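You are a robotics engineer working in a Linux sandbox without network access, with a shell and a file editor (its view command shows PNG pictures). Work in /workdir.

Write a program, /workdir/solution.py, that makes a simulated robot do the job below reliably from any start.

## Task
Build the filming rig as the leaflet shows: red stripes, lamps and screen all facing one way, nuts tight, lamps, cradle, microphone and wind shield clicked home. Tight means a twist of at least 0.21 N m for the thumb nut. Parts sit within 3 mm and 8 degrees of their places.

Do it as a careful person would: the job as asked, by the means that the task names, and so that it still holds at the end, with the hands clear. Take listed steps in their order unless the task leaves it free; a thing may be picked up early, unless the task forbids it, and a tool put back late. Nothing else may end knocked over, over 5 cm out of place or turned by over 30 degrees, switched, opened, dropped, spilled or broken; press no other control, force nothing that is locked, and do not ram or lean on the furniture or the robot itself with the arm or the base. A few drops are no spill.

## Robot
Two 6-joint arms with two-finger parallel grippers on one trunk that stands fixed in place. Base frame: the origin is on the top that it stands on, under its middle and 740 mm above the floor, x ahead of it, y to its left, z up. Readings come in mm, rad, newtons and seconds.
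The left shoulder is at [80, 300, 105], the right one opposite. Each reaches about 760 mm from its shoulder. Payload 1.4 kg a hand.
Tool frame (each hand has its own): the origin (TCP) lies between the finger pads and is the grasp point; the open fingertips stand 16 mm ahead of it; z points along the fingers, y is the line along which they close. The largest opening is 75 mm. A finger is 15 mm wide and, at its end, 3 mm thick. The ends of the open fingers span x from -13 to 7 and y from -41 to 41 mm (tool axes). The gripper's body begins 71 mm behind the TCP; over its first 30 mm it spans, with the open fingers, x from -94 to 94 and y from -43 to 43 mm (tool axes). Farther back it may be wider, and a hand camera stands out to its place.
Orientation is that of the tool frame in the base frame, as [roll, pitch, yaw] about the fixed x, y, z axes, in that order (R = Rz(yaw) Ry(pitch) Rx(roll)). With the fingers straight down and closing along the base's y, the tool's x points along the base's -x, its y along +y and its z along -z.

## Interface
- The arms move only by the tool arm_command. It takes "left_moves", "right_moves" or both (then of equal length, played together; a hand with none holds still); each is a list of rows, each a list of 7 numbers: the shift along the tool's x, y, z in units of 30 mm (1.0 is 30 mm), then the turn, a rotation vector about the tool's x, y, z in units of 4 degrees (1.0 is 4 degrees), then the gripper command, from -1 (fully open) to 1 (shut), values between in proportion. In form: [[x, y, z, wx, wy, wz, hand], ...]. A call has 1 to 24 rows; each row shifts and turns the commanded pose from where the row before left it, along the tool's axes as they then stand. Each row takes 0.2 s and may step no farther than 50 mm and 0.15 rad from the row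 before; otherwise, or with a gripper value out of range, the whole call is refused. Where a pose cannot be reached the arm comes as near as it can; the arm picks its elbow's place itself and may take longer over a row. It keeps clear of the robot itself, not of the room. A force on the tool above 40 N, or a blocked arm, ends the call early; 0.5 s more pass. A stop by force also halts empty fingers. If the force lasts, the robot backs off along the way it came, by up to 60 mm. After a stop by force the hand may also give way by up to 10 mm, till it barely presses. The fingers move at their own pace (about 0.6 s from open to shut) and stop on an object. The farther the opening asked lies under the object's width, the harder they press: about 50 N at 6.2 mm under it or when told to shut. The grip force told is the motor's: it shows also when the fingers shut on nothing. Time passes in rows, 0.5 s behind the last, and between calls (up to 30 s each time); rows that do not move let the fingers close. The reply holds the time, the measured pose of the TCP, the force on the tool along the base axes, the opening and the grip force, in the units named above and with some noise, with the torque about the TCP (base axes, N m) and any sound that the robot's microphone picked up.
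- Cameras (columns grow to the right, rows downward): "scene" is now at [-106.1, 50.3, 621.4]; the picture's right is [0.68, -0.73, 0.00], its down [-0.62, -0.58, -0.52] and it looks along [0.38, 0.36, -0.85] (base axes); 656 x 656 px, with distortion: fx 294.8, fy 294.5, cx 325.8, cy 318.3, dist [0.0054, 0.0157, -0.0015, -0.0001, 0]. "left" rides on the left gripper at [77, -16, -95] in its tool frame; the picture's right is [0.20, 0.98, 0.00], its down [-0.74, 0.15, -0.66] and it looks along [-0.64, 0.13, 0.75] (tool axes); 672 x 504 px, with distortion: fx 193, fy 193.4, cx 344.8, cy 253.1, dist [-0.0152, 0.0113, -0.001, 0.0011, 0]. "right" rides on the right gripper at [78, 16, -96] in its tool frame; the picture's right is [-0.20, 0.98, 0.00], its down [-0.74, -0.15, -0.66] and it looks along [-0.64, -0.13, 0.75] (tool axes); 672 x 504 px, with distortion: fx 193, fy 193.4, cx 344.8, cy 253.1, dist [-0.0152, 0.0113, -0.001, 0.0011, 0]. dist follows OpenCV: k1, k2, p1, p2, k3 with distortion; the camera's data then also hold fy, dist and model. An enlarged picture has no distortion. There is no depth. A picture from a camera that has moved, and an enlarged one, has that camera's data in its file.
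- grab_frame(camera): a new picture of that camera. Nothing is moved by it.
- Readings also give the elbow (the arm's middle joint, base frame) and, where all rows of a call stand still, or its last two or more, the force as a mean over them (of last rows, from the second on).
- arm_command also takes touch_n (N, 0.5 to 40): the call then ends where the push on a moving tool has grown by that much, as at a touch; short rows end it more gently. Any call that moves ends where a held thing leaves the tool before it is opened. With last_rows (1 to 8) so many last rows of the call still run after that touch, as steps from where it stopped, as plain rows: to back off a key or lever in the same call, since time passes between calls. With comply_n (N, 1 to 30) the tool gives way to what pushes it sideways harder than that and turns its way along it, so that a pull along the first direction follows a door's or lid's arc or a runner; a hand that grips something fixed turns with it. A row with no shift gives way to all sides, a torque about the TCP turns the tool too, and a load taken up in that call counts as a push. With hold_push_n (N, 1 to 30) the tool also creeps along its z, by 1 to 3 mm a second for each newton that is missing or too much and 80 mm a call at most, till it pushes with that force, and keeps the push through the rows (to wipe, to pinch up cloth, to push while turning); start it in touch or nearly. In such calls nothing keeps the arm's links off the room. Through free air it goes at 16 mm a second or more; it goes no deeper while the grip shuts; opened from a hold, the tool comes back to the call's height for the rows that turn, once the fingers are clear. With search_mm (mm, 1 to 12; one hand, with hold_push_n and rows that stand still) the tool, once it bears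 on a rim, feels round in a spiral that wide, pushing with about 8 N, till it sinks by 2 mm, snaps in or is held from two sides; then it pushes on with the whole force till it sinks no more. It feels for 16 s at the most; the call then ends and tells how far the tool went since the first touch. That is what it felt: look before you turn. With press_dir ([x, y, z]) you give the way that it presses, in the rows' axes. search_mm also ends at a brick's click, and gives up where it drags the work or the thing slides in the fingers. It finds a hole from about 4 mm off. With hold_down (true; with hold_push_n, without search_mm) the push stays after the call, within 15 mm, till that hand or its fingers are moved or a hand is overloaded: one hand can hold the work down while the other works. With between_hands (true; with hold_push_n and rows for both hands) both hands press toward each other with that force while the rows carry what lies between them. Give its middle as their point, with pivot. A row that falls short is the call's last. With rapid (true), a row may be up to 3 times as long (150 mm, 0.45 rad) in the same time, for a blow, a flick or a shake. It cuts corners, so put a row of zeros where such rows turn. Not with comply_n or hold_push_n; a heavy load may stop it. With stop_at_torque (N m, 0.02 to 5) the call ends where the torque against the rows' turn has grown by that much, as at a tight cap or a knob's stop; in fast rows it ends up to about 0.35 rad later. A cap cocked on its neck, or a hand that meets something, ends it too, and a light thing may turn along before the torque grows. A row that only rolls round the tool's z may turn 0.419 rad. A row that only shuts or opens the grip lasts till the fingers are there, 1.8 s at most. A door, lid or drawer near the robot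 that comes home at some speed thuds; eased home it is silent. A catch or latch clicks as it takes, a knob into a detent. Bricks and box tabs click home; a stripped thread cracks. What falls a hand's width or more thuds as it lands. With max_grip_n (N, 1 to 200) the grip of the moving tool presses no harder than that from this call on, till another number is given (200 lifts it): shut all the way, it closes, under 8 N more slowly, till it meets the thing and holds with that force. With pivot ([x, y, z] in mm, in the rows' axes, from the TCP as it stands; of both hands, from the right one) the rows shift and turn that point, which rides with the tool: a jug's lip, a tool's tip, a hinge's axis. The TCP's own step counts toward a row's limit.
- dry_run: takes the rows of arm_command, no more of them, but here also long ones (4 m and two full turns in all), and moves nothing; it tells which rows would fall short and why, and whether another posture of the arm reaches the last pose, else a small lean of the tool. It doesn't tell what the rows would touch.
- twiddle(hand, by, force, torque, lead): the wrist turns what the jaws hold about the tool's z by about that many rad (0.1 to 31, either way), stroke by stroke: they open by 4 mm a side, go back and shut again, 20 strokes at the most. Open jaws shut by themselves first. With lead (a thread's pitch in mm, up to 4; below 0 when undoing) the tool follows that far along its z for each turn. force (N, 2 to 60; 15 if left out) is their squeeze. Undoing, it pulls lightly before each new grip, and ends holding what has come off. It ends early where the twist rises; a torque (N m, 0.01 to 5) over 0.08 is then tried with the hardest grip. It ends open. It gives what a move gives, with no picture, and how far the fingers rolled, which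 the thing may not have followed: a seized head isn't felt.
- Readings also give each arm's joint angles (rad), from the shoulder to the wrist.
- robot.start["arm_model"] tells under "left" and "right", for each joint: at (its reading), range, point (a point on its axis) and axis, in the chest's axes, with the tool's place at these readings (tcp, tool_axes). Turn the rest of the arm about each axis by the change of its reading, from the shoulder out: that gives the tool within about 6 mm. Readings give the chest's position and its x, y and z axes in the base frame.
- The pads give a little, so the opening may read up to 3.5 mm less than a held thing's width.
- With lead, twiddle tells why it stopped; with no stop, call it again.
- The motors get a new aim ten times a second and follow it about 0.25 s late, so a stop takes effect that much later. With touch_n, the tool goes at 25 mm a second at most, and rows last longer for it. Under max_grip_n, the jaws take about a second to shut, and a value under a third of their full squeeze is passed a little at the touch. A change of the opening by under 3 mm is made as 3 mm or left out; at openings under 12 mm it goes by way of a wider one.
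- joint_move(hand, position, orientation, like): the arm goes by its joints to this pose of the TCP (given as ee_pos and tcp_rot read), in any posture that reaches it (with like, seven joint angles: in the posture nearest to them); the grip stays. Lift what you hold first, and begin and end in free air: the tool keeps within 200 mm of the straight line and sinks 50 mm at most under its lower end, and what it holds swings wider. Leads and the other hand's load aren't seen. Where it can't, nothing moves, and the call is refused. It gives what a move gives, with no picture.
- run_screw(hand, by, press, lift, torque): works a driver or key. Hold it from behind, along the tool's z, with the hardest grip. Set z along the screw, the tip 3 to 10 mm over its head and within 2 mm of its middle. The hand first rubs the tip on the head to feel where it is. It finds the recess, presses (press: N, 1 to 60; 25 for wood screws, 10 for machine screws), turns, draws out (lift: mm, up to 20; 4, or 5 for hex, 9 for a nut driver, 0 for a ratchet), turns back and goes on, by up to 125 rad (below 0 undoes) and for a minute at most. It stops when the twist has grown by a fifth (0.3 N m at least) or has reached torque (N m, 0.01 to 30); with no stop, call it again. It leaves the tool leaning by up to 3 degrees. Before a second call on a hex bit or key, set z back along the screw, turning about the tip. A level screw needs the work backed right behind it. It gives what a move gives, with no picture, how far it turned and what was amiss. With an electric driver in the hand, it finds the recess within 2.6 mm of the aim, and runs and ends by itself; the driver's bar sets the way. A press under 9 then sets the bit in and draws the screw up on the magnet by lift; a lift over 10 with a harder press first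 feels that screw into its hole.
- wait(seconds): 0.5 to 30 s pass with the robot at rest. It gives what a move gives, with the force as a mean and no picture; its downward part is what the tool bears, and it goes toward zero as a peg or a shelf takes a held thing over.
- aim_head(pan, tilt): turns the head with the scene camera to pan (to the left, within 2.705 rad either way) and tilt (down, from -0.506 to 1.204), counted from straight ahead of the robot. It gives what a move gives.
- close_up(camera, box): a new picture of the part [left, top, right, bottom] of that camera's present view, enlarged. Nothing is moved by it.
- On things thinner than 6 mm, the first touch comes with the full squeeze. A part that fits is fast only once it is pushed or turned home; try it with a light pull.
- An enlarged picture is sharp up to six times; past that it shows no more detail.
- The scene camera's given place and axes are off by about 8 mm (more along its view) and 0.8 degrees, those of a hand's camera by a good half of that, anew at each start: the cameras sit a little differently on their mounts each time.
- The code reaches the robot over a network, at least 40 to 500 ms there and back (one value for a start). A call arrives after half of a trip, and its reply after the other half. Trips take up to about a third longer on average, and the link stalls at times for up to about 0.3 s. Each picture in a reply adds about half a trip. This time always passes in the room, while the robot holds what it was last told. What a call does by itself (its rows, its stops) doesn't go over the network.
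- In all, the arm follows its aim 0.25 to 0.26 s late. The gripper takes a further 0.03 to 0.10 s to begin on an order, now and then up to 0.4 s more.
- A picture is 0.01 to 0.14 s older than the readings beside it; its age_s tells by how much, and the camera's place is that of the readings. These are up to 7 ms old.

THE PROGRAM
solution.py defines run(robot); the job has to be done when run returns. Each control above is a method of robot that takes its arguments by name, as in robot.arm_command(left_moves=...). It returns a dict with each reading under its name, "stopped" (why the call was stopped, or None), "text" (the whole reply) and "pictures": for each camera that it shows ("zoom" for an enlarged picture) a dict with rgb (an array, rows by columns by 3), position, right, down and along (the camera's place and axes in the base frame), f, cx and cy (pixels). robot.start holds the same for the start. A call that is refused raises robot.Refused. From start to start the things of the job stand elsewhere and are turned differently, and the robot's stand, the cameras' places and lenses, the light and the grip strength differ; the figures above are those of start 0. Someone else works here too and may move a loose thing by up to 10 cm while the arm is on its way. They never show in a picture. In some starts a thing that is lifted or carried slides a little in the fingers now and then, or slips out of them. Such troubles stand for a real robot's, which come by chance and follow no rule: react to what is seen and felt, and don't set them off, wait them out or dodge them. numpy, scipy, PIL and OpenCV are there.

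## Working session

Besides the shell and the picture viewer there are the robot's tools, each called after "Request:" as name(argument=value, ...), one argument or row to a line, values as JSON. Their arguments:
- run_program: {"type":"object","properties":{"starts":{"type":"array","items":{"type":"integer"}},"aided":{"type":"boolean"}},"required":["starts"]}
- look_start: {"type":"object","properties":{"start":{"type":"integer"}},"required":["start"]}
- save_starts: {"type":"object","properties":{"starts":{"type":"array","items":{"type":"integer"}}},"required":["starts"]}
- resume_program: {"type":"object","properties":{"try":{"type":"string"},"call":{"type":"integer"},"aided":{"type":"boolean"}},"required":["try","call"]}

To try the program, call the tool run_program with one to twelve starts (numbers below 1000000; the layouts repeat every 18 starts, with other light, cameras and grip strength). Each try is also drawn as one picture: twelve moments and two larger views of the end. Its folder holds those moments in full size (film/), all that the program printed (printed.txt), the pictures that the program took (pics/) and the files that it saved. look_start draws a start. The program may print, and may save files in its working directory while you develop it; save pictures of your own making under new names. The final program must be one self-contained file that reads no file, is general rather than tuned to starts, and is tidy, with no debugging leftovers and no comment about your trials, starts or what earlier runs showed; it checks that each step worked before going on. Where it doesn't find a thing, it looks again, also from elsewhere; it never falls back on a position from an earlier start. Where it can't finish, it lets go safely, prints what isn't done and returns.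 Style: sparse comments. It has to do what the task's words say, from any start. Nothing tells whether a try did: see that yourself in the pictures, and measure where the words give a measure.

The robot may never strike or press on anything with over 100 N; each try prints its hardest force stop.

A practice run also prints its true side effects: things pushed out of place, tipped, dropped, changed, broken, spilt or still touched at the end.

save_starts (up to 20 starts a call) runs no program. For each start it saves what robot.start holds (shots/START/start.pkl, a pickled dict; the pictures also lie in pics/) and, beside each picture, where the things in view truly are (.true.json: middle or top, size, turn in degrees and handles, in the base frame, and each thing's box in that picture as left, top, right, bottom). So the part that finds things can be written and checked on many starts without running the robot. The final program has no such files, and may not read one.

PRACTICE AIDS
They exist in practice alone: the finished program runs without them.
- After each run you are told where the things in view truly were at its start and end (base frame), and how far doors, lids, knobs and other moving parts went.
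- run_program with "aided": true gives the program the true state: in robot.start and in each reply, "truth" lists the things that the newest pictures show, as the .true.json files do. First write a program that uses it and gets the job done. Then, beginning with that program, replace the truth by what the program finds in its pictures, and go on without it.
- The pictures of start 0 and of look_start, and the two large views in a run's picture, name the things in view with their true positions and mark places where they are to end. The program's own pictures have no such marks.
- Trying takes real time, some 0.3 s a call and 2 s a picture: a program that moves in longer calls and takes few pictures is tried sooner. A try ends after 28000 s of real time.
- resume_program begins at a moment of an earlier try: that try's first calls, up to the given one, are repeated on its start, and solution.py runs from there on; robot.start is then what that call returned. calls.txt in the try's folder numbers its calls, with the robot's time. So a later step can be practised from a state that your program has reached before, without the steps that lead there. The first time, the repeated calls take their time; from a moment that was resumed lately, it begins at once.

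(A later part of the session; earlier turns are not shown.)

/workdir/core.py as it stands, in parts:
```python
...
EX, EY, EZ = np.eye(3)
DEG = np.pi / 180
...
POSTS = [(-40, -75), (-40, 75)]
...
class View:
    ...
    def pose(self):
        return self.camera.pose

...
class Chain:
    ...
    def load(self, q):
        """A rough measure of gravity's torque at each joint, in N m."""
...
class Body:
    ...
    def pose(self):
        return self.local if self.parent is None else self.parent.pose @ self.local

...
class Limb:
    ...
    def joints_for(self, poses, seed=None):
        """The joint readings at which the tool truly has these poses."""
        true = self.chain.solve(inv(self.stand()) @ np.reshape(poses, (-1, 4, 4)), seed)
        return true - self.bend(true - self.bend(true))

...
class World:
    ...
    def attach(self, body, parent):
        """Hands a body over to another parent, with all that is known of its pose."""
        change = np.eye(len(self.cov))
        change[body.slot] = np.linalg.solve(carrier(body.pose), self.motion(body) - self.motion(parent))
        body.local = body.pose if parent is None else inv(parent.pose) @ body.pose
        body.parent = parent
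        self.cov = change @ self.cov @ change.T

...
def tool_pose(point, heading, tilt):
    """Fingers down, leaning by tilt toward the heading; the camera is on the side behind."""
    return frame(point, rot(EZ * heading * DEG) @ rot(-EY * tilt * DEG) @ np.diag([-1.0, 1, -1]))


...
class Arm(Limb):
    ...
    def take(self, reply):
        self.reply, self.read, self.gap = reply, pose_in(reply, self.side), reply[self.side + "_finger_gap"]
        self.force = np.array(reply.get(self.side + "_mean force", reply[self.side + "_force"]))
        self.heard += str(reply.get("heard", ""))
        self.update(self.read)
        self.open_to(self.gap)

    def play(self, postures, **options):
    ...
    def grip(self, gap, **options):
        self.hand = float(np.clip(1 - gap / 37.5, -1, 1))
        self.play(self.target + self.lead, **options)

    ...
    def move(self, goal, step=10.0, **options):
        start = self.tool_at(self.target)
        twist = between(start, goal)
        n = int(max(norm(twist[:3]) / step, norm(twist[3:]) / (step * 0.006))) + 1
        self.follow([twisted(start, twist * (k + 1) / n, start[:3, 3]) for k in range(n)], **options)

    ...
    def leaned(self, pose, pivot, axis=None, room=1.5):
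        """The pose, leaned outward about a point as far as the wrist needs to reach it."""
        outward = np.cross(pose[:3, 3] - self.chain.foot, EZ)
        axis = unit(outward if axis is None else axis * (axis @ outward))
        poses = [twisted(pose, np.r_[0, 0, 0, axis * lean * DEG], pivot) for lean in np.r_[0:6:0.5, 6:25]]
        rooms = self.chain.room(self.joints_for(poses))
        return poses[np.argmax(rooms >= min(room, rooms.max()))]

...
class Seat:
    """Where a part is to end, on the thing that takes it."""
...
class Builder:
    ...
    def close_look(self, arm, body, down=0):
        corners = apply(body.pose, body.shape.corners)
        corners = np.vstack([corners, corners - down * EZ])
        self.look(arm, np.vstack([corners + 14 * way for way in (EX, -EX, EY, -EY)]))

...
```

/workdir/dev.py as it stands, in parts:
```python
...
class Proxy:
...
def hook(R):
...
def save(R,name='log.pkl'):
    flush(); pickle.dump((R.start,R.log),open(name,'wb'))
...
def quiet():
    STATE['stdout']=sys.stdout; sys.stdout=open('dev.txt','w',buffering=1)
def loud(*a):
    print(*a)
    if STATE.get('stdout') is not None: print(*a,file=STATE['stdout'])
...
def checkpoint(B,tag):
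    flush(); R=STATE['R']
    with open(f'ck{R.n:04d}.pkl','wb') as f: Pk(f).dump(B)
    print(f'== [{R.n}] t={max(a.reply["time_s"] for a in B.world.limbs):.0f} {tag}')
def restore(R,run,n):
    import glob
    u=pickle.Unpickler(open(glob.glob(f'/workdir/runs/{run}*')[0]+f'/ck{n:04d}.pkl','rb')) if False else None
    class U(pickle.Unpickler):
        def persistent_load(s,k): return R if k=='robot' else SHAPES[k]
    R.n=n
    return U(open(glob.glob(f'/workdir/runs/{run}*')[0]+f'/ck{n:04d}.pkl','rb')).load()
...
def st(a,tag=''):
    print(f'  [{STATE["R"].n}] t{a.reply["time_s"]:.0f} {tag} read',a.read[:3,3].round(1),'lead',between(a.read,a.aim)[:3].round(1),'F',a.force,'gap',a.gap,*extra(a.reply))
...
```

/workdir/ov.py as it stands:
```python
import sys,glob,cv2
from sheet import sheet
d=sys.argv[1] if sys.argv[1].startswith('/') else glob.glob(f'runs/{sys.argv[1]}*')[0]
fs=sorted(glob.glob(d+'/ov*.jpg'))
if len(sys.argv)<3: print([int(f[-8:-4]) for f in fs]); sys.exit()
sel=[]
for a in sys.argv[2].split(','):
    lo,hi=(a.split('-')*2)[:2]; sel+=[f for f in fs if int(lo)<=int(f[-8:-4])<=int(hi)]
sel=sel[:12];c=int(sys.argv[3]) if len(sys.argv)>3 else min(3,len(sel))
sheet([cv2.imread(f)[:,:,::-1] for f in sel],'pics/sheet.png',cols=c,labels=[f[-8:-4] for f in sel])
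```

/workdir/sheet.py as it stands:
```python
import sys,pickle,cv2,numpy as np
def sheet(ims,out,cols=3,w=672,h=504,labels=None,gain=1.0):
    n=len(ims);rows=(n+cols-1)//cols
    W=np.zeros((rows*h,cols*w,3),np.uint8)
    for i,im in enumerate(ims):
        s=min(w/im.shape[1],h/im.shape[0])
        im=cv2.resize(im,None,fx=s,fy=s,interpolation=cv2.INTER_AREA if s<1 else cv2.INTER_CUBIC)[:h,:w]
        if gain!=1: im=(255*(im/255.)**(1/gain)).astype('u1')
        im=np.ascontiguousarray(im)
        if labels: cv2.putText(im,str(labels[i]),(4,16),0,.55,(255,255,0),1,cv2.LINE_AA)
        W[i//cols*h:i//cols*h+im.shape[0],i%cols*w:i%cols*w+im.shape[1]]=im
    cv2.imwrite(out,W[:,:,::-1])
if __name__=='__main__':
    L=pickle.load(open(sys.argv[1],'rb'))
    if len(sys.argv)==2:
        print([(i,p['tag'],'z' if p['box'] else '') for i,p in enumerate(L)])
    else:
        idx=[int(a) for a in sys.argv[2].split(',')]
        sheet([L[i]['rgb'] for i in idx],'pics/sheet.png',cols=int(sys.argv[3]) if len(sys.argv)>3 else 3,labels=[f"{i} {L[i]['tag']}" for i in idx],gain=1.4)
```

```bash
cd /workdir; cat > solution.py <<'E'
import sys; sys.path.insert(0,'/workdir')
from dev import *
def tr(R,name='thumb nut'):
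    print('   truth',[(t['centre'],t['yaw'],t['tilt'],t['foot_top_z']) for t in R.last_truth if t['name']==name and t['centre'][2]>50],[(t['centre'],t['yaw']) for t in R.last_truth if t['name'] in('rig base','cross bar')])
def run(robot):
    quiet(); R=Proxy(robot); hook(R); t=time.time()
    try:
        B=restore(R,'019_start0',330); a=B.left; w=B.world; nut=B.nuts[0]
        seat=Seat(nut,B.base,(*POSTS[0],106))
        post=seat.pose[:3,3]; bearing=np.arctan2(*(post-a.chain.foot)[1::-1])/DEG
        def at(h,z):
            p=seat.pose[:3,3]+(z+19)*EZ
            return a.leaned(tool_pose(p,bearing+h,0),p-10*EZ)
        def head(T): return np.arctan2(-T[0,1],T[1,1])/DEG-bearing
        def show(): print('      torque',a.reply['left_torque'],'lag',((a.target-a.q)/DEG).round(1),'grip',a.reply['left_grasp_force'],'head',round(head(a.pose),1))
        z=1
        a.grip(0,max_grip_n=25); w.attach(nut,a.tool)
        q=a.joints_for([at(h,z) for h in np.linspace(75,-75,22)[1:]],a.target)
        try: a.play(q,stop_at_torque=0.15)
        except Trouble as e: print(e)
        show(); print(a.reply['text'][:600])
        a.grip(0,max_grip_n=200); show(); B.close_look(a,nut,8); tr(R)
        h=head(a.pose)
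        for k in range(14):
            h-=2; a.move(at(h,z)); print('h',h); show(); R.grab_frame(camera='left'); tr(R)
            if abs(a.reply['left_torque'][2])>1.3: break
        a.move(at(head(a.pose),z)); show()
        w.attach(nut,B.base); a.grip(42); a.move(at(h,25)); show()
        st(a,'before'); T=a.aim
        r=R.joint_move(hand='left',position=[float(v) for v in T[:3,3]],orientation=[float(v) for v in Rotation.from_matrix(T[:3,:3]).as_euler('xyz')],like=a.reply['left_joint angles']); a.take(r); st(a,'after'); print(r['text'][:500]); show()
        a.move(at(h,30)); st(a); show()
        checkpoint(B,'strokes')
    except Exception: loud(traceback.format_exc())
    save(R); loud('real',time.time()-t,R.times)
E
```

```text
(no output)
```

Request:
resume_program(
  try="019_start0",
  call=330,
  aided=true,
)

```text
start 0: the program ran to its end; ended at 636 s after 37 calls; force stops 0; side effects: none; picture: runs/020_start0/film.png
truly, at the start (base frame, mm): rig base middle [240.0, 400.0, 61.0], turned 90.0 degrees; cross bar middle [395.0, 383.0, 7.0], turned 87.0 degrees; spacer tube middle [272.0, 727.0, 44.0], turned 98.0 degrees; battery pack middle [195.0, 55.0, 31.0], turned 82.0 degrees; warm filter middle [245.0, 48.0, 35.0], turned 82.0 degrees; spacer tube middle [263.0, 788.0, 44.0], turned 98.0 degrees; battery pack middle [209.0, 150.0, 31.0], turned 82.0 degrees; warm filter middle [258.0, 143.0, 35.0], turned 82.0 degrees; smartphone middle [158.0, 710.0, 40.0], turned 98.0 degrees; shutter remote middle [393.0, 79.0, 9.0], turned 61.0 degrees; thumb nut middle [447.0, 617.0, 8.0], turned 83.0 degrees; video lamp middle [132.0, 64.0, 44.0], turned 82.0 degrees; thumb nut middle [398.0, 697.0, 8.0], turned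 105.0 degrees; video lamp middle [146.0, 159.0, 44.0], turned 82.0 degrees; phone cradle middle [213.0, 718.0, 45.0], turned 98.0 degrees; stick microphone middle [281.0, 665.0, 49.0], turned 98.0 degrees
truly, at the end (base frame, mm): rig base middle [240.0, 400.0, 61.0], turned 90.0 degrees; cross bar middle [200.0, 400.0, 99.0], turned 90.0 degrees; spacer tube middle [200.0, 325.0, 52.0], turned 75.0 degrees; battery pack middle [195.0, 55.0, 31.0], turned 82.0 degrees; warm filter middle [245.0, 48.0, 35.0], turned 82.0 degrees; spacer tube middle [201.0, 475.0, 52.0], turned 75.0 degrees; battery pack middle [209.0, 150.0, 31.0], turned 82.0 degrees; warm filter middle [258.0, 143.0, 35.0], turned 82.0 degrees; smartphone middle [158.0, 710.0, 40.0], turned 98.0 degrees; shutter remote middle [270.0, 445.0, 21.0], turned 89.0 degrees; thumb nut middle [200.0, 325.0, 113.0], turned -33.0 degrees; video lamp middle [132.0, 64.0, 44.0], turned 82.0 degrees; thumb nut middle [399.0, 392.0, 8.0], turned 90.0 degrees; video lamp middle [146.0, 159.0, 44.0], turned 82.0 degrees; phone cradle middle [213.0, 718.0, 45.0], turned 98.0 degrees; stick microphone middle [270.0, 350.0, 55.0], turned 75.0 degrees
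real 90.09989309310913 {'arm_command': array([21.  , 61.74]), 'close_up': array([1.  , 1.42]), 'grab_frame': array([14.  , 25.32]), 'joint_move': array([1.  , 0.84])}
```

```bash
cd /workdir; cat runs/020_start0/dev.txt | cut -c1-220 | grep -v -e ^right -e ^chest
```

```text
  [331] t606 <module>/run/grip at [219. 315. 128.] F [ 0. -1. -0.] gap 28.6
   [332] STOP stopped in row 8 (left hand): the torque grew by the amount asked; the commanded pose is now the measured one
  [332] t610 _run_code/<module>/run at [216. 317. 128.] F [ 1.  2. -0.] gap 28.6 stopped in row 8 (left hand): the torque grew by the amount asked; the commanded pose is now the measured one
stopped in row 8 (left hand): the torque grew by the amount asked; the commanded pose is now the measured one
      torque [-0.15, 0.01, -0.03] lag [0. 0. 0. 0. 0. 0.] grip 24.5 head 24.5
time_s: 609.7
left_ee_pos: [196.4, 322.9, 129.5]
left_tcp_rot: [3.067, -0.086, -2.608]
left_force: [0.9, 1.5, -0.3]
left_torque: [-0.15, 0.01, -0.03]
left_finger_gap: 28.6
left_grasp_force: 24.5
left_joint angles: [-0.213, -0.257, 0.0, 2.053, 1.452, 1.614, 0.321]
left_elbow: [14.0, 290.1, 360.0]
left joints allo
  [333] t611 <module>/run/grip at [216. 317. 128.] F [-1.  1.  0.] gap 28.3
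      torque [-0.17, -0.09, -0.01] lag [-0.1 -0.   0.  -0.  -0.  -0.1] grip 48.5 head 24.5
   truth [([200.0, 325.0, 113.0], -12.0, 0, [106.0, 121.0])] [([240.0, 400.0, 61.0], 90.0), ([199.0, 400.0, 99.0], 90.0)]
  [335] t613 run/move/follow at [216. 318. 127.] F [-0. -1.  2.] gap 28.3
h 22.50288574099489
      torque [0.27, 0.13, 0.06] lag [-0.  -0.1  0.2 -1.   0.1 -1.5] grip 48.3 head 24.0
   truth [([200.0, 325.0, 113.0], -12.0, 0, [106.0, 121.0])] [([240.0, 400.0, 61.0], 90.0), ([199.0, 400.0, 99.0], 90.0)]
  [337] t614 run/move/follow at [216. 317. 127.] F [-0. -1.  1.] gap 28.3
h 20.50288574099489
      torque [0.23, 0.22, 0.12] lag [ 0.1 -0.1  0.2 -0.9  0.2 -2.1] grip 48.8 head 22.7
   truth [([200.0, 325.0, 113.0], -13.0, 0, [106.0, 121.0])] [([240.0, 400.0, 61.0], 90.0), ([199.0, 400.0, 99.0], 90.0)]
  [339] t616 run/move/follow at [216. 317. 127.] F [ 1. -1.  4.] gap 28.3
h 18.50288574099489
      torque [0.21, 0.16, 0.17] lag [ 0.1  0.1  0.1 -0.8  0.1 -2.3] grip 48.6 head 20.9
   truth [([200.0, 325.0, 113.0], -15.0, 0, [106.0, 121.0])] [([240.0, 400.0, 61.0], 90.0), ([199.0, 400.0, 99.0], 90.0)]
  [341] t617 run/move/follow at [216. 317. 127.] F [-1. -0.  1.] gap 28.3
h 16.50288574099489
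      torque [-0.06, 0.08, 0.14] lag [ 0.1  0.2  0.  -0.8  0.2 -2.1] grip 48.9 head 18.7
   truth [([200.0, 325.0, 113.0], -17.0, 0, [106.0, 121.0])] [([240.0, 400.0, 61.0], 90.0), ([199.0, 400.0, 99.0], 90.0)]
  [343] t618 run/move/follow at [216. 317. 127.] F [-0.  0.  4.] gap 28.3
h 14.502885740994891
      torque [-0.12, -0.11, 0.2] lag [ 0.1  0.2  0.  -0.8  0.1 -2.2] grip 48.4 head 16.8
   truth [([200.0, 325.0, 113.0], -19.0, 0, [106.0, 121.0])] [([240.0, 400.0, 61.0], 90.0), ([199.0, 400.0, 99.0], 90.0)]
  [345] t620 run/move/follow at [216. 317. 127.] F [-1.  0.  3.] gap 28.3
h 12.502885740994891
      torque [-0.16, -0.08, 0.24] lag [ 0.1  0.2  0.  -0.7  0.1 -2.4] grip 48.7 head 15.0
   truth [([200.0, 325.0, 113.0], -21.0, 0, [106.0, 121.0])] [([240.0, 400.0, 61.0], 90.0), ([199.0, 400.0, 99.0], 90.0)]
  [347] t621 run/move/follow at [216. 317. 127.] F [-2. -0.  0.] gap 28.3
h 10.502885740994891
      torque [0.29, -0.05, 0.21] lag [ 0.3  0.   0.2 -0.9  0.2 -2.5] grip 49.1 head 13.3
   truth [([200.0, 325.0, 113.0], -22.0, 0, [106.0, 121.0])] [([240.0, 400.0, 61.0], 90.0), ([199.0, 400.0, 99.0], 90.0)]
  [349] t622 run/move/follow at [216. 318. 128.] F [2. 2. 1.] gap 28.3
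h 8.502885740994891
      torque [-0.34, -0.03, 0.45] lag [ 0.2  0.   0.2 -1.  -0.1 -2.6] grip 48.9 head 11.3
   truth [([200.0, 325.0, 113.0], -24.0, 0, [106.0, 121.0])] [([240.0, 400.0, 61.0], 90.0), ([199.0, 400.0, 99.0], 90.0)]
  [351] t624 run/move/follow at [216. 317. 127.] F [1. 2. 3.] gap 28.3
h 6.502885740994891
      torque [-0.28, -0.02, 0.31] lag [ 0.2  0.   0.2 -0.9  0.  -2.8] grip 49.0 head 9.4
   truth [([200.0, 325.0, 113.0], -26.0, 0, [106.0, 121.0])] [([240.0, 400.0, 61.0], 90.0), ([199.0, 400.0, 99.0], 90.0)]
  [353] t625 run/move/follow at [216. 318. 128.] F [-1.  0.  0.] gap 28.3
h 4.502885740994891
      torque [0.03, -0.02, 0.2] lag [ 0.3  0.   0.2 -0.9  0.  -2.9] grip 48.5 head 7.7
   truth [([200.0, 325.0, 113.0], -28.0, 0, [106.0, 121.0])] [([240.0, 400.0, 61.0], 90.0), ([199.0, 400.0, 99.0], 90.0)]
  [355] t626 run/move/follow at [216. 318. 128.] F [-1.  1.  0.] gap 28.4
h 2.5028857409948913
      torque [0.17, 0.01, 0.34] lag [ 0.3 -0.1  0.3 -1.  -0.1 -3.5] grip 49.0 head 6.3
   truth [([200.0, 325.0, 113.0], -29.0, 0, [106.0, 121.0])] [([240.0, 400.0, 61.0], 90.0), ([199.0, 400.0, 99.0], 90.0)]
  [357] t628 run/move/follow at [216. 318. 127.] F [-2.  0.  1.] gap 28.4
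h 0.5028857409948913
      torque [-0.13, -0.06, 0.43] lag [ 0.6 -0.1  0.3 -0.9  0.  -3.4] grip 49.1 head 4.5
   truth [([200.0, 325.0, 113.0], -30.0, 0, [106.0, 121.0])] [([240.0, 400.0, 61.0], 90.0), ([200.0, 400.0, 99.0], 90.0)]
  [359] t629 run/move/follow at [216. 318. 127.] F [0. 1. 1.] gap 28.4
h -1.4971142590051087
      torque [-0.13, 0.07, 0.38] lag [ 0.4 -0.   0.2 -0.8 -0.1 -3.5] grip 48.7 head 2.4
   truth [([200.0, 325.0, 113.0], -32.0, 0, [106.0, 121.0])] [([240.0, 400.0, 61.0], 90.0), ([200.0, 400.0, 99.0], 90.0)]
  [361] t630 run/move/follow at [216. 318. 127.] F [-2. -1. -1.] gap 28.4
h -3.4971142590051087
      torque [0.08, -0.13, 0.49] lag [ 0.4 -0.1  0.2 -0.9 -0.2 -3.8] grip 49.0 head 0.7
   truth [([200.0, 325.0, 113.0], -33.0, 0, [106.0, 121.0])] [([240.0, 400.0, 61.0], 90.0), ([200.0, 400.0, 99.0], 90.0)]
  [363] t632 run/move/follow at [216. 318. 127.] F [-1. -1.  1.] gap 28.4
      torque [0.03, -0.02, 0.03] lag [-0.3 -0.   0.2 -0.8 -0.1 -0.6] grip 49.2 head 1.0
  [364] t633 <module>/run/grip at [217. 318. 127.] F [-0. -0.  1.] gap 42.4
  [365] t634 run/move/follow at [219. 320. 148.] F [ 0.  1. -1.] gap 42.4
      torque [0.02, -0.05, 0.01] lag [ 0.  -0.2 -0.3  0.4 -0.1 -0.6] grip 0.0 head -2.9
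  [365] t634 before read [200.6 327.5 150.4] lead [-0.8 -0.   1.7] F [ 0.1  0.6 -1.3] gap 42.4
  [366] t635 after read [200.4 327.5 150.4] lead [-0.6 -0.   1.7] F [ 0.6 -0.3  0. ] gap 42.4
time_s: 635.2
left_ee_pos: [200.4, 327.5, 150.4]
left_tcp_rot: [3.098, -0.066, -3.093]
left_force: [0.6, -0.3, 0.0]
left_torque: [0.02, 0.0, -0.02]
left_finger_gap: 42.4
left_grasp_force: 0.0
left_joint angles: [-0.117, -0.265, 0.0, 1.967, 1.503, 1.62, -0.068]
left_elbow: [11.1, 293.9, 360.0]
      torque [0.02, 0.0, -0.02] lag [ 0.  -0.2 -0.3  0.4 -0.  -0.3] grip 0.0 head -3.2
  [367] t636 run/move/follow at [218. 320. 154.] F [-3.  1. -2.] gap 42.4
  [367] t636  read [200.1 328.  155.1] lead [-0.6 -0.5  1.3] F [-2.7  0.8 -1.5] gap 42.4
      torque [0.02, -0.02, -0.03] lag [-0.  -0.  -0.3  0.4 -0.1  0.1] grip 0.0 head -3.6
== [367] t=636 strokes
real 90.09989309310913 {'arm_command': array([21.  , 61.74]), 'close_up': array([1.  , 1.42]), 'grab_frame': array([14.  , 25.32]), 'joint_move': array([1.  , 0.84])}
```

```bash
cd /workdir; python3 - <<'E'
s=open('solution.py').read()
a=s.index("        z=1\n"); b=s.index("        checkpoint(B,'strokes')")
s=s[:a]+'''        z=1
        a.move(at(60,12)); a.move(at(60,z)); a.grip(0,max_grip_n=200); w.attach(nut,a.tool)
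        h=60
        for k in range(16):
            h-=5; q0=a.joints_for(at(h+1,z),a.target)[0]; a.move(at(h,z)); way=(a.target-q0)/DEG
            print('h',h,'twist',round(float((a.STIFFNESS*(a.target-a.q))@way),2),a.heard); show(); R.grab_frame(camera='left'); tr(R)
            if abs(a.reply['left_torque'][2])>1.6: break
        a.move(at(head(a.pose),z)); show()
        w.attach(nut,B.base); a.grip(42); a.move(at(h,25)); show()
'''+s[b:]
s=s.replace("'019_start0',330","'020_start0',367")
open('solution.py','w').write(s)
E
```

```text
(no output)
```

Request:
resume_program(
  try="020_start0",
  call=367,
  aided=true,
)

```text
start 0: the program ran to its end; ended at 672 s after 38 calls; force stops 0; side effects: none; picture: runs/021_start0/film.png
truly, at the start (base frame, mm): rig base middle [240.0, 400.0, 61.0], turned 90.0 degrees; cross bar middle [395.0, 383.0, 7.0], turned 87.0 degrees; spacer tube middle [272.0, 727.0, 44.0], turned 98.0 degrees; battery pack middle [195.0, 55.0, 31.0], turned 82.0 degrees; warm filter middle [245.0, 48.0, 35.0], turned 82.0 degrees; spacer tube middle [263.0, 788.0, 44.0], turned 98.0 degrees; battery pack middle [209.0, 150.0, 31.0], turned 82.0 degrees; warm filter middle [258.0, 143.0, 35.0], turned 82.0 degrees; smartphone middle [158.0, 710.0, 40.0], turned 98.0 degrees; shutter remote middle [393.0, 79.0, 9.0], turned 61.0 degrees; thumb nut middle [447.0, 617.0, 8.0], turned 83.0 degrees; video lamp middle [132.0, 64.0, 44.0], turned 82.0 degrees; thumb nut middle [398.0, 697.0, 8.0], turned 105.0 degrees; video lamp middle [146.0, 159.0, 44.0], turned 82.0 degrees; phone cradle middle [213.0, 718.0, 45.0], turned 98.0 degrees; stick microphone middle [281.0, 665.0, 49.0], turned 98.0 degrees
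truly, at the end (base frame, mm): rig base middle [240.0, 400.0, 61.0], turned 90.0 degrees; cross bar middle [200.0, 400.0, 99.0], turned 90.0 degrees; spacer tube middle [200.0, 326.0, 52.0], turned 75.0 degrees; battery pack middle [195.0, 55.0, 31.0], turned 82.0 degrees; warm filter middle [245.0, 48.0, 35.0], turned 82.0 degrees; spacer tube middle [201.0, 475.0, 52.0], turned 75.0 degrees; battery pack middle [209.0, 150.0, 31.0], turned 82.0 degrees; warm filter middle [258.0, 143.0, 35.0], turned 82.0 degrees; smartphone middle [158.0, 710.0, 40.0], turned 98.0 degrees; shutter remote middle [270.0, 445.0, 21.0], turned 89.0 degrees; thumb nut middle [200.0, 325.0, 113.0], turned -40.0 degrees; video lamp middle [132.0, 64.0, 44.0], turned 82.0 degrees; video lamp middle [146.0, 159.0, 44.0], turned 82.0 degrees; phone cradle middle [213.0, 718.0, 45.0], turned 98.0 degrees; stick microphone middle [270.0, 350.0, 55.0], turned 75.0 degrees; wind shield middle [270.0, 350.0, 91.0], turned 90.0 degrees
real 90.47025394439697 {'arm_command': array([22.  , 62.63]), 'grab_frame': array([16.  , 27.52])}
```

```bash
cd /workdir; cat runs/021_start0/dev.txt | cut -c1-160 | grep -v -e ^right -e ^chest -e run/move | sed 's/\[(\[240.0, 400.0, 61.0\], //; s/truth \[(\[200.0, 325.0, 113.0\]//' | paste - - - | cut -c1-260
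```

```text
  [370] t644 <module>/run/grip at [219. 319. 127.] F [-1.  1.  1.] gap 28.3	h 55 twist 0.7 	      torque [-0.2, -0.15, 0.66] lag [ 0.8  0.2 -0.1 -0.4  0.1 -3.3] grip 50.1 head 59.1
   , -34.0, 0, [106.0, 121.0])] 90.0), ([200.0, 400.0, 99.0], 90.0)]	h 50 twist 0.88 	      torque [0.05, 0.01, 0.76] lag [ 1.   0.2 -0.1 -0.3  0.3 -4.1] grip 49.8 head 55.1
   , -37.0, 0, [106.0, 121.0])] 90.0), ([200.0, 400.0, 99.0], 90.0)]	h 45 twist 0.75 	      torque [0.14, 0.13, 0.44] lag [ 0.8  0.4 -0.2 -0.1  0.3 -3.4] grip 50.2 head 49.1
   , -37.0, 0, [106.0, 121.0])] 90.0), ([200.0, 400.0, 99.0], 90.0)]	h 40 twist 0.58 	      torque [0.25, 0.38, 0.31] lag [ 0.6  0.3 -0.3  0.   0.4 -2.5] grip 50.0 head 43.1
   , -38.0, 0, [106.0, 121.0])] 90.0), ([200.0, 400.0, 99.0], 90.0)]	h 35 twist 0.52 	      torque [0.18, 0.18, 0.24] lag [ 0.7  0.3 -0.2  0.   0.5 -2. ] grip 49.9 head 37.7
   , -38.0, 0, [106.0, 121.0])] 90.0), ([200.0, 400.0, 99.0], 90.0)]	h 30 twist 0.33 	      torque [-0.05, -0.12, 0.23] lag [ 0.5 -0.   0.  -0.   0.3 -1.5] grip 49.7 head 31.9
   , -38.0, 0, [106.0, 121.0])] 90.0), ([200.0, 400.0, 99.0], 90.0)]	h 25 twist 0.54 	      torque [0.15, 0.1, 0.5] lag [ 0.6  0.1 -0.1  0.2  0.3 -2.6] grip 50.4 head 28.2
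   , -38.0, 0, [106.0, 121.0])] 90.0), ([200.0, 400.0, 99.0], 90.0)]	h 20 twist 0.78 	      torque [-0.19, -0.11, 0.56] lag [ 0.6  0.2 -0.1  0.  -0.2 -4.2] grip 50.0 head 24.8
   , -38.0, 0, [106.0, 121.0])] 90.0), ([200.0, 400.0, 99.0], 90.0)]	h 15 twist 0.73 	      torque [0.16, 0.09, 0.58] lag [ 0.7  0.1 -0.1 -0.1  0.1 -3.7] grip 50.3 head 19.4
   , -39.0, 0, [106.0, 121.0])] 90.0), ([200.0, 400.0, 99.0], 90.0)]	h 10 twist 0.58 	      torque [-0.11, -0.03, 0.42] lag [ 0.4  0.1 -0.1 -0.1  0.1 -3.2] grip 49.7 head 13.6
   , -39.0, 0, [106.0, 121.0])] 90.0), ([200.0, 400.0, 99.0], 90.0)]	h 5 twist 0.44 	      torque [0.15, 0.04, 0.27] lag [ 0.4  0.1 -0.1 -0.   0.2 -2.5] grip 50.0 head 7.8
   , -39.0, 0, [106.0, 121.0])] 90.0), ([200.0, 400.0, 99.0], 90.0)]	h 0 twist 0.25 	      torque [0.02, 0.02, 0.15] lag [ 0.2  0.2 -0.1  0.2  0.3 -1.3] grip 49.7 head 1.5
   , -39.0, 0, [106.0, 121.0])] 90.0), ([200.0, 400.0, 99.0], 90.0)]	h -5 twist 0.52 	      torque [0.22, 0.05, 0.24] lag [ 0.6  0.  -0.1  0.4  0.3 -2.4] grip 49.7 head -2.0
   , -39.0, 0, [106.0, 121.0])] 90.0), ([200.0, 400.0, 99.0], 90.0)]	h -10 twist 0.72 	      torque [0.02, 0.08, 0.54] lag [ 0.8  0.1 -0.1  0.5  0.2 -3.6] grip 50.4 head -5.6
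   , -39.0, 0, [106.0, 121.0])] 90.0), ([200.0, 400.0, 99.0], 90.0)]	h -15 twist 0.75 	      torque [0.29, -0.01, 0.51] lag [ 0.6 -0.   0.   0.5  0.  -4.1] grip 49.8 head -10.3
   , -40.0, 0, [106.0, 121.0])] 90.0), ([200.0, 400.0, 99.0], 90.0)]	h -20 twist 0.6 	      torque [0.11, 0.03, 0.39] lag [ 0.5 -0.1  0.1  0.4  0.3 -3.3] grip 49.6 head -16.2
   , -40.0, 0, [106.0, 121.0])] 90.0), ([200.0, 400.0, 99.0], 90.0)]	      torque [0.09, -0.01, 0.09] lag [-0.1  0.1 -0.   0.3  0.3 -0.5] grip 50.2 head -15.8	  [404] t670 <module>/run/grip at [219. 318. 126.] F [ 0. -0.  0.] gap 41.9
      torque [0.0, -0.03, -0.02] lag [ 0.1 -0.1 -0.5  0.7  0.2 -0.1] grip 0.1 head -19.9	== [405] t=672 strokes	real 90.47025394439697 {'arm_command': array([22.  , 62.63]), 'grab_frame': array([16.  , 27.52])}
```

```bash
cd /workdir
python3 - <<'E'
import json
for s in range(18):
    seen={}
    for c in ['scene','left','right']:
        for t in json.load(open(f'/workdir/shots/{s}/pics/000_{c}.true.json'))['things']:
            seen[(t['name'],tuple(t['centre']))]=t
    print(s,' '.join(f"{k[0].split()[-1]}{int(t['yaw'])}" for k,t in sorted(seen.items()) if k[0].split()[-1] in('bar','lamp','smartphone','cradle','remote','base','pack')))
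E
grep -n -B12 -A6 "missed" runs/015_start4/dev.txt | cut -c1-150 | head -60; nproc
```

```text
0 pack82 pack82 bar87 cradle98 base90 remote61 smartphone98 lamp82 lamp82
1 pack83 pack83 bar97 cradle65 base90 remote88 smartphone65 lamp83 lamp83
2 pack93 pack93 bar95 cradle98 base90 remote126 smartphone98 lamp93 lamp93
3 pack92 pack92 bar74 cradle76 base90 remote92 smartphone76 lamp92 lamp92
4 pack90 pack90 bar93 cradle92 base90 remote70 smartphone92 lamp90 lamp90
5 pack103 pack103 bar82 cradle94 base90 remote114 smartphone94 lamp103 lamp103
6 pack111 pack111 bar80 cradle79 base90 remote90 smartphone79 lamp111 lamp111
7 pack81 pack81 bar78 cradle98 base90 remote100 smartphone98 lamp81 lamp81
8 pack119 pack119 bar85 cradle77 base90 remote122 smartphone77 lamp119 lamp119
9 pack101 pack101 bar102 cradle73 base90 remote126 smartphone73 lamp101 lamp101
10 pack107 pack107 bar96 cradle88 base90 remote68 smartphone88 lamp107 lamp107
11 pack62 pack62 bar104 cradle82 base90 remote90 smartphone82 lamp62 lamp62
12 pack78 pack78 bar94 cradle98 base90 remote124 smartphone98 lamp78 lamp78
13 pack91 pack91 bar85 cradle82 base90 remote73 smartphone82 lamp91 lamp91
14 pack65 pack65 bar103 cradle88 base90 remote73 smartphone88 lamp65 lamp65
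15 pack72 pack72 bar81 cradle93 base90 remote61 smartphone93 lamp72 lamp72
16 pack105 pack105 bar93 cradle96 base90 remote79 smartphone96 lamp105 lamp105
17 pack104 pack104 bar77 cradle80 base90 remote90 smartphone80 lamp104 lamp104
103-  [77] t139 pick/move/follow at [370. 134.  29.] F [ 2. -1.  0.] gap 49.7
104-   [78] fit shield+0 0.00 moved [ 0. -0. -0.] 0.0deg 0.2s
105-  [79] t140 settle/move/follow at [369. 133.  24.] F [-1.  1.  0.] gap 49.7
106-  [80] t144 install/pick/grip at [368. 134.  21.] F [ 0. -0.  0.] gap 0.0
107-Traceback (most recent call last):
108-  File "solution.py", line 13, in run
109-    B.install(seat); checkpoint(B,f'{i} {seat.body.kind} done')
110-    ~~~~~~~~~^^^^^^
111-  File "/workdir/core.py", line 1423, in install
112-    self.pick(arm, seat.body, grasp)
113-    ~~~~~~~~~^^^^^^^^^^^^^^^^^^^^^^^
114-  File "/workdir/core.py", line 1327, in pick
115:    raise Trouble(f"the fingers missed the {body.kind}")
116:core.Trouble: the fingers missed the shield
117-
118-real 210.0726776123047 {'arm_command': array([ 55. , 137.9]), 'grab_frame': array([15.  , 24.28]), 'close_up': array([10.  , 12.47])}
2
```

```bash
cd /workdir; grep "shield" runs/015_start0/dev.txt | cut -c1-100; python3 ov.py 015_start0 71-90 4
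```

```text
   [2] find shield True [365. 172.   0.] 0 0.1s
   shield (array([ 119.7, -221.2,    0. ]), 0.7)
   [71] fit shield+0 0.60 moved [-0.3 -1.  -1.7] 0.3deg 0.1s
   [73] fit shield+0 0.22 moved [ 0. -0.  0.] 0.0deg 0.1s
   [75] fit shield+0 0.18 moved [-0. -0. -0.] 0.0deg 0.1s
   [79] fit shield+0 0.20 moved [-0. -0. -0.] 0.0deg 0.1s
   [81] fit shield+0 0.21 moved [-0. -0. -0.] 0.0deg 0.1s
   [83] fit shield+0 0.30 moved [ 0. -0. -0.] 0.0deg 0.1s
   [85] fit shield+0 0.41 moved [0.5 0.5 0.6] 0.2deg 0.1s
== [102] t=180 2 shield done
```

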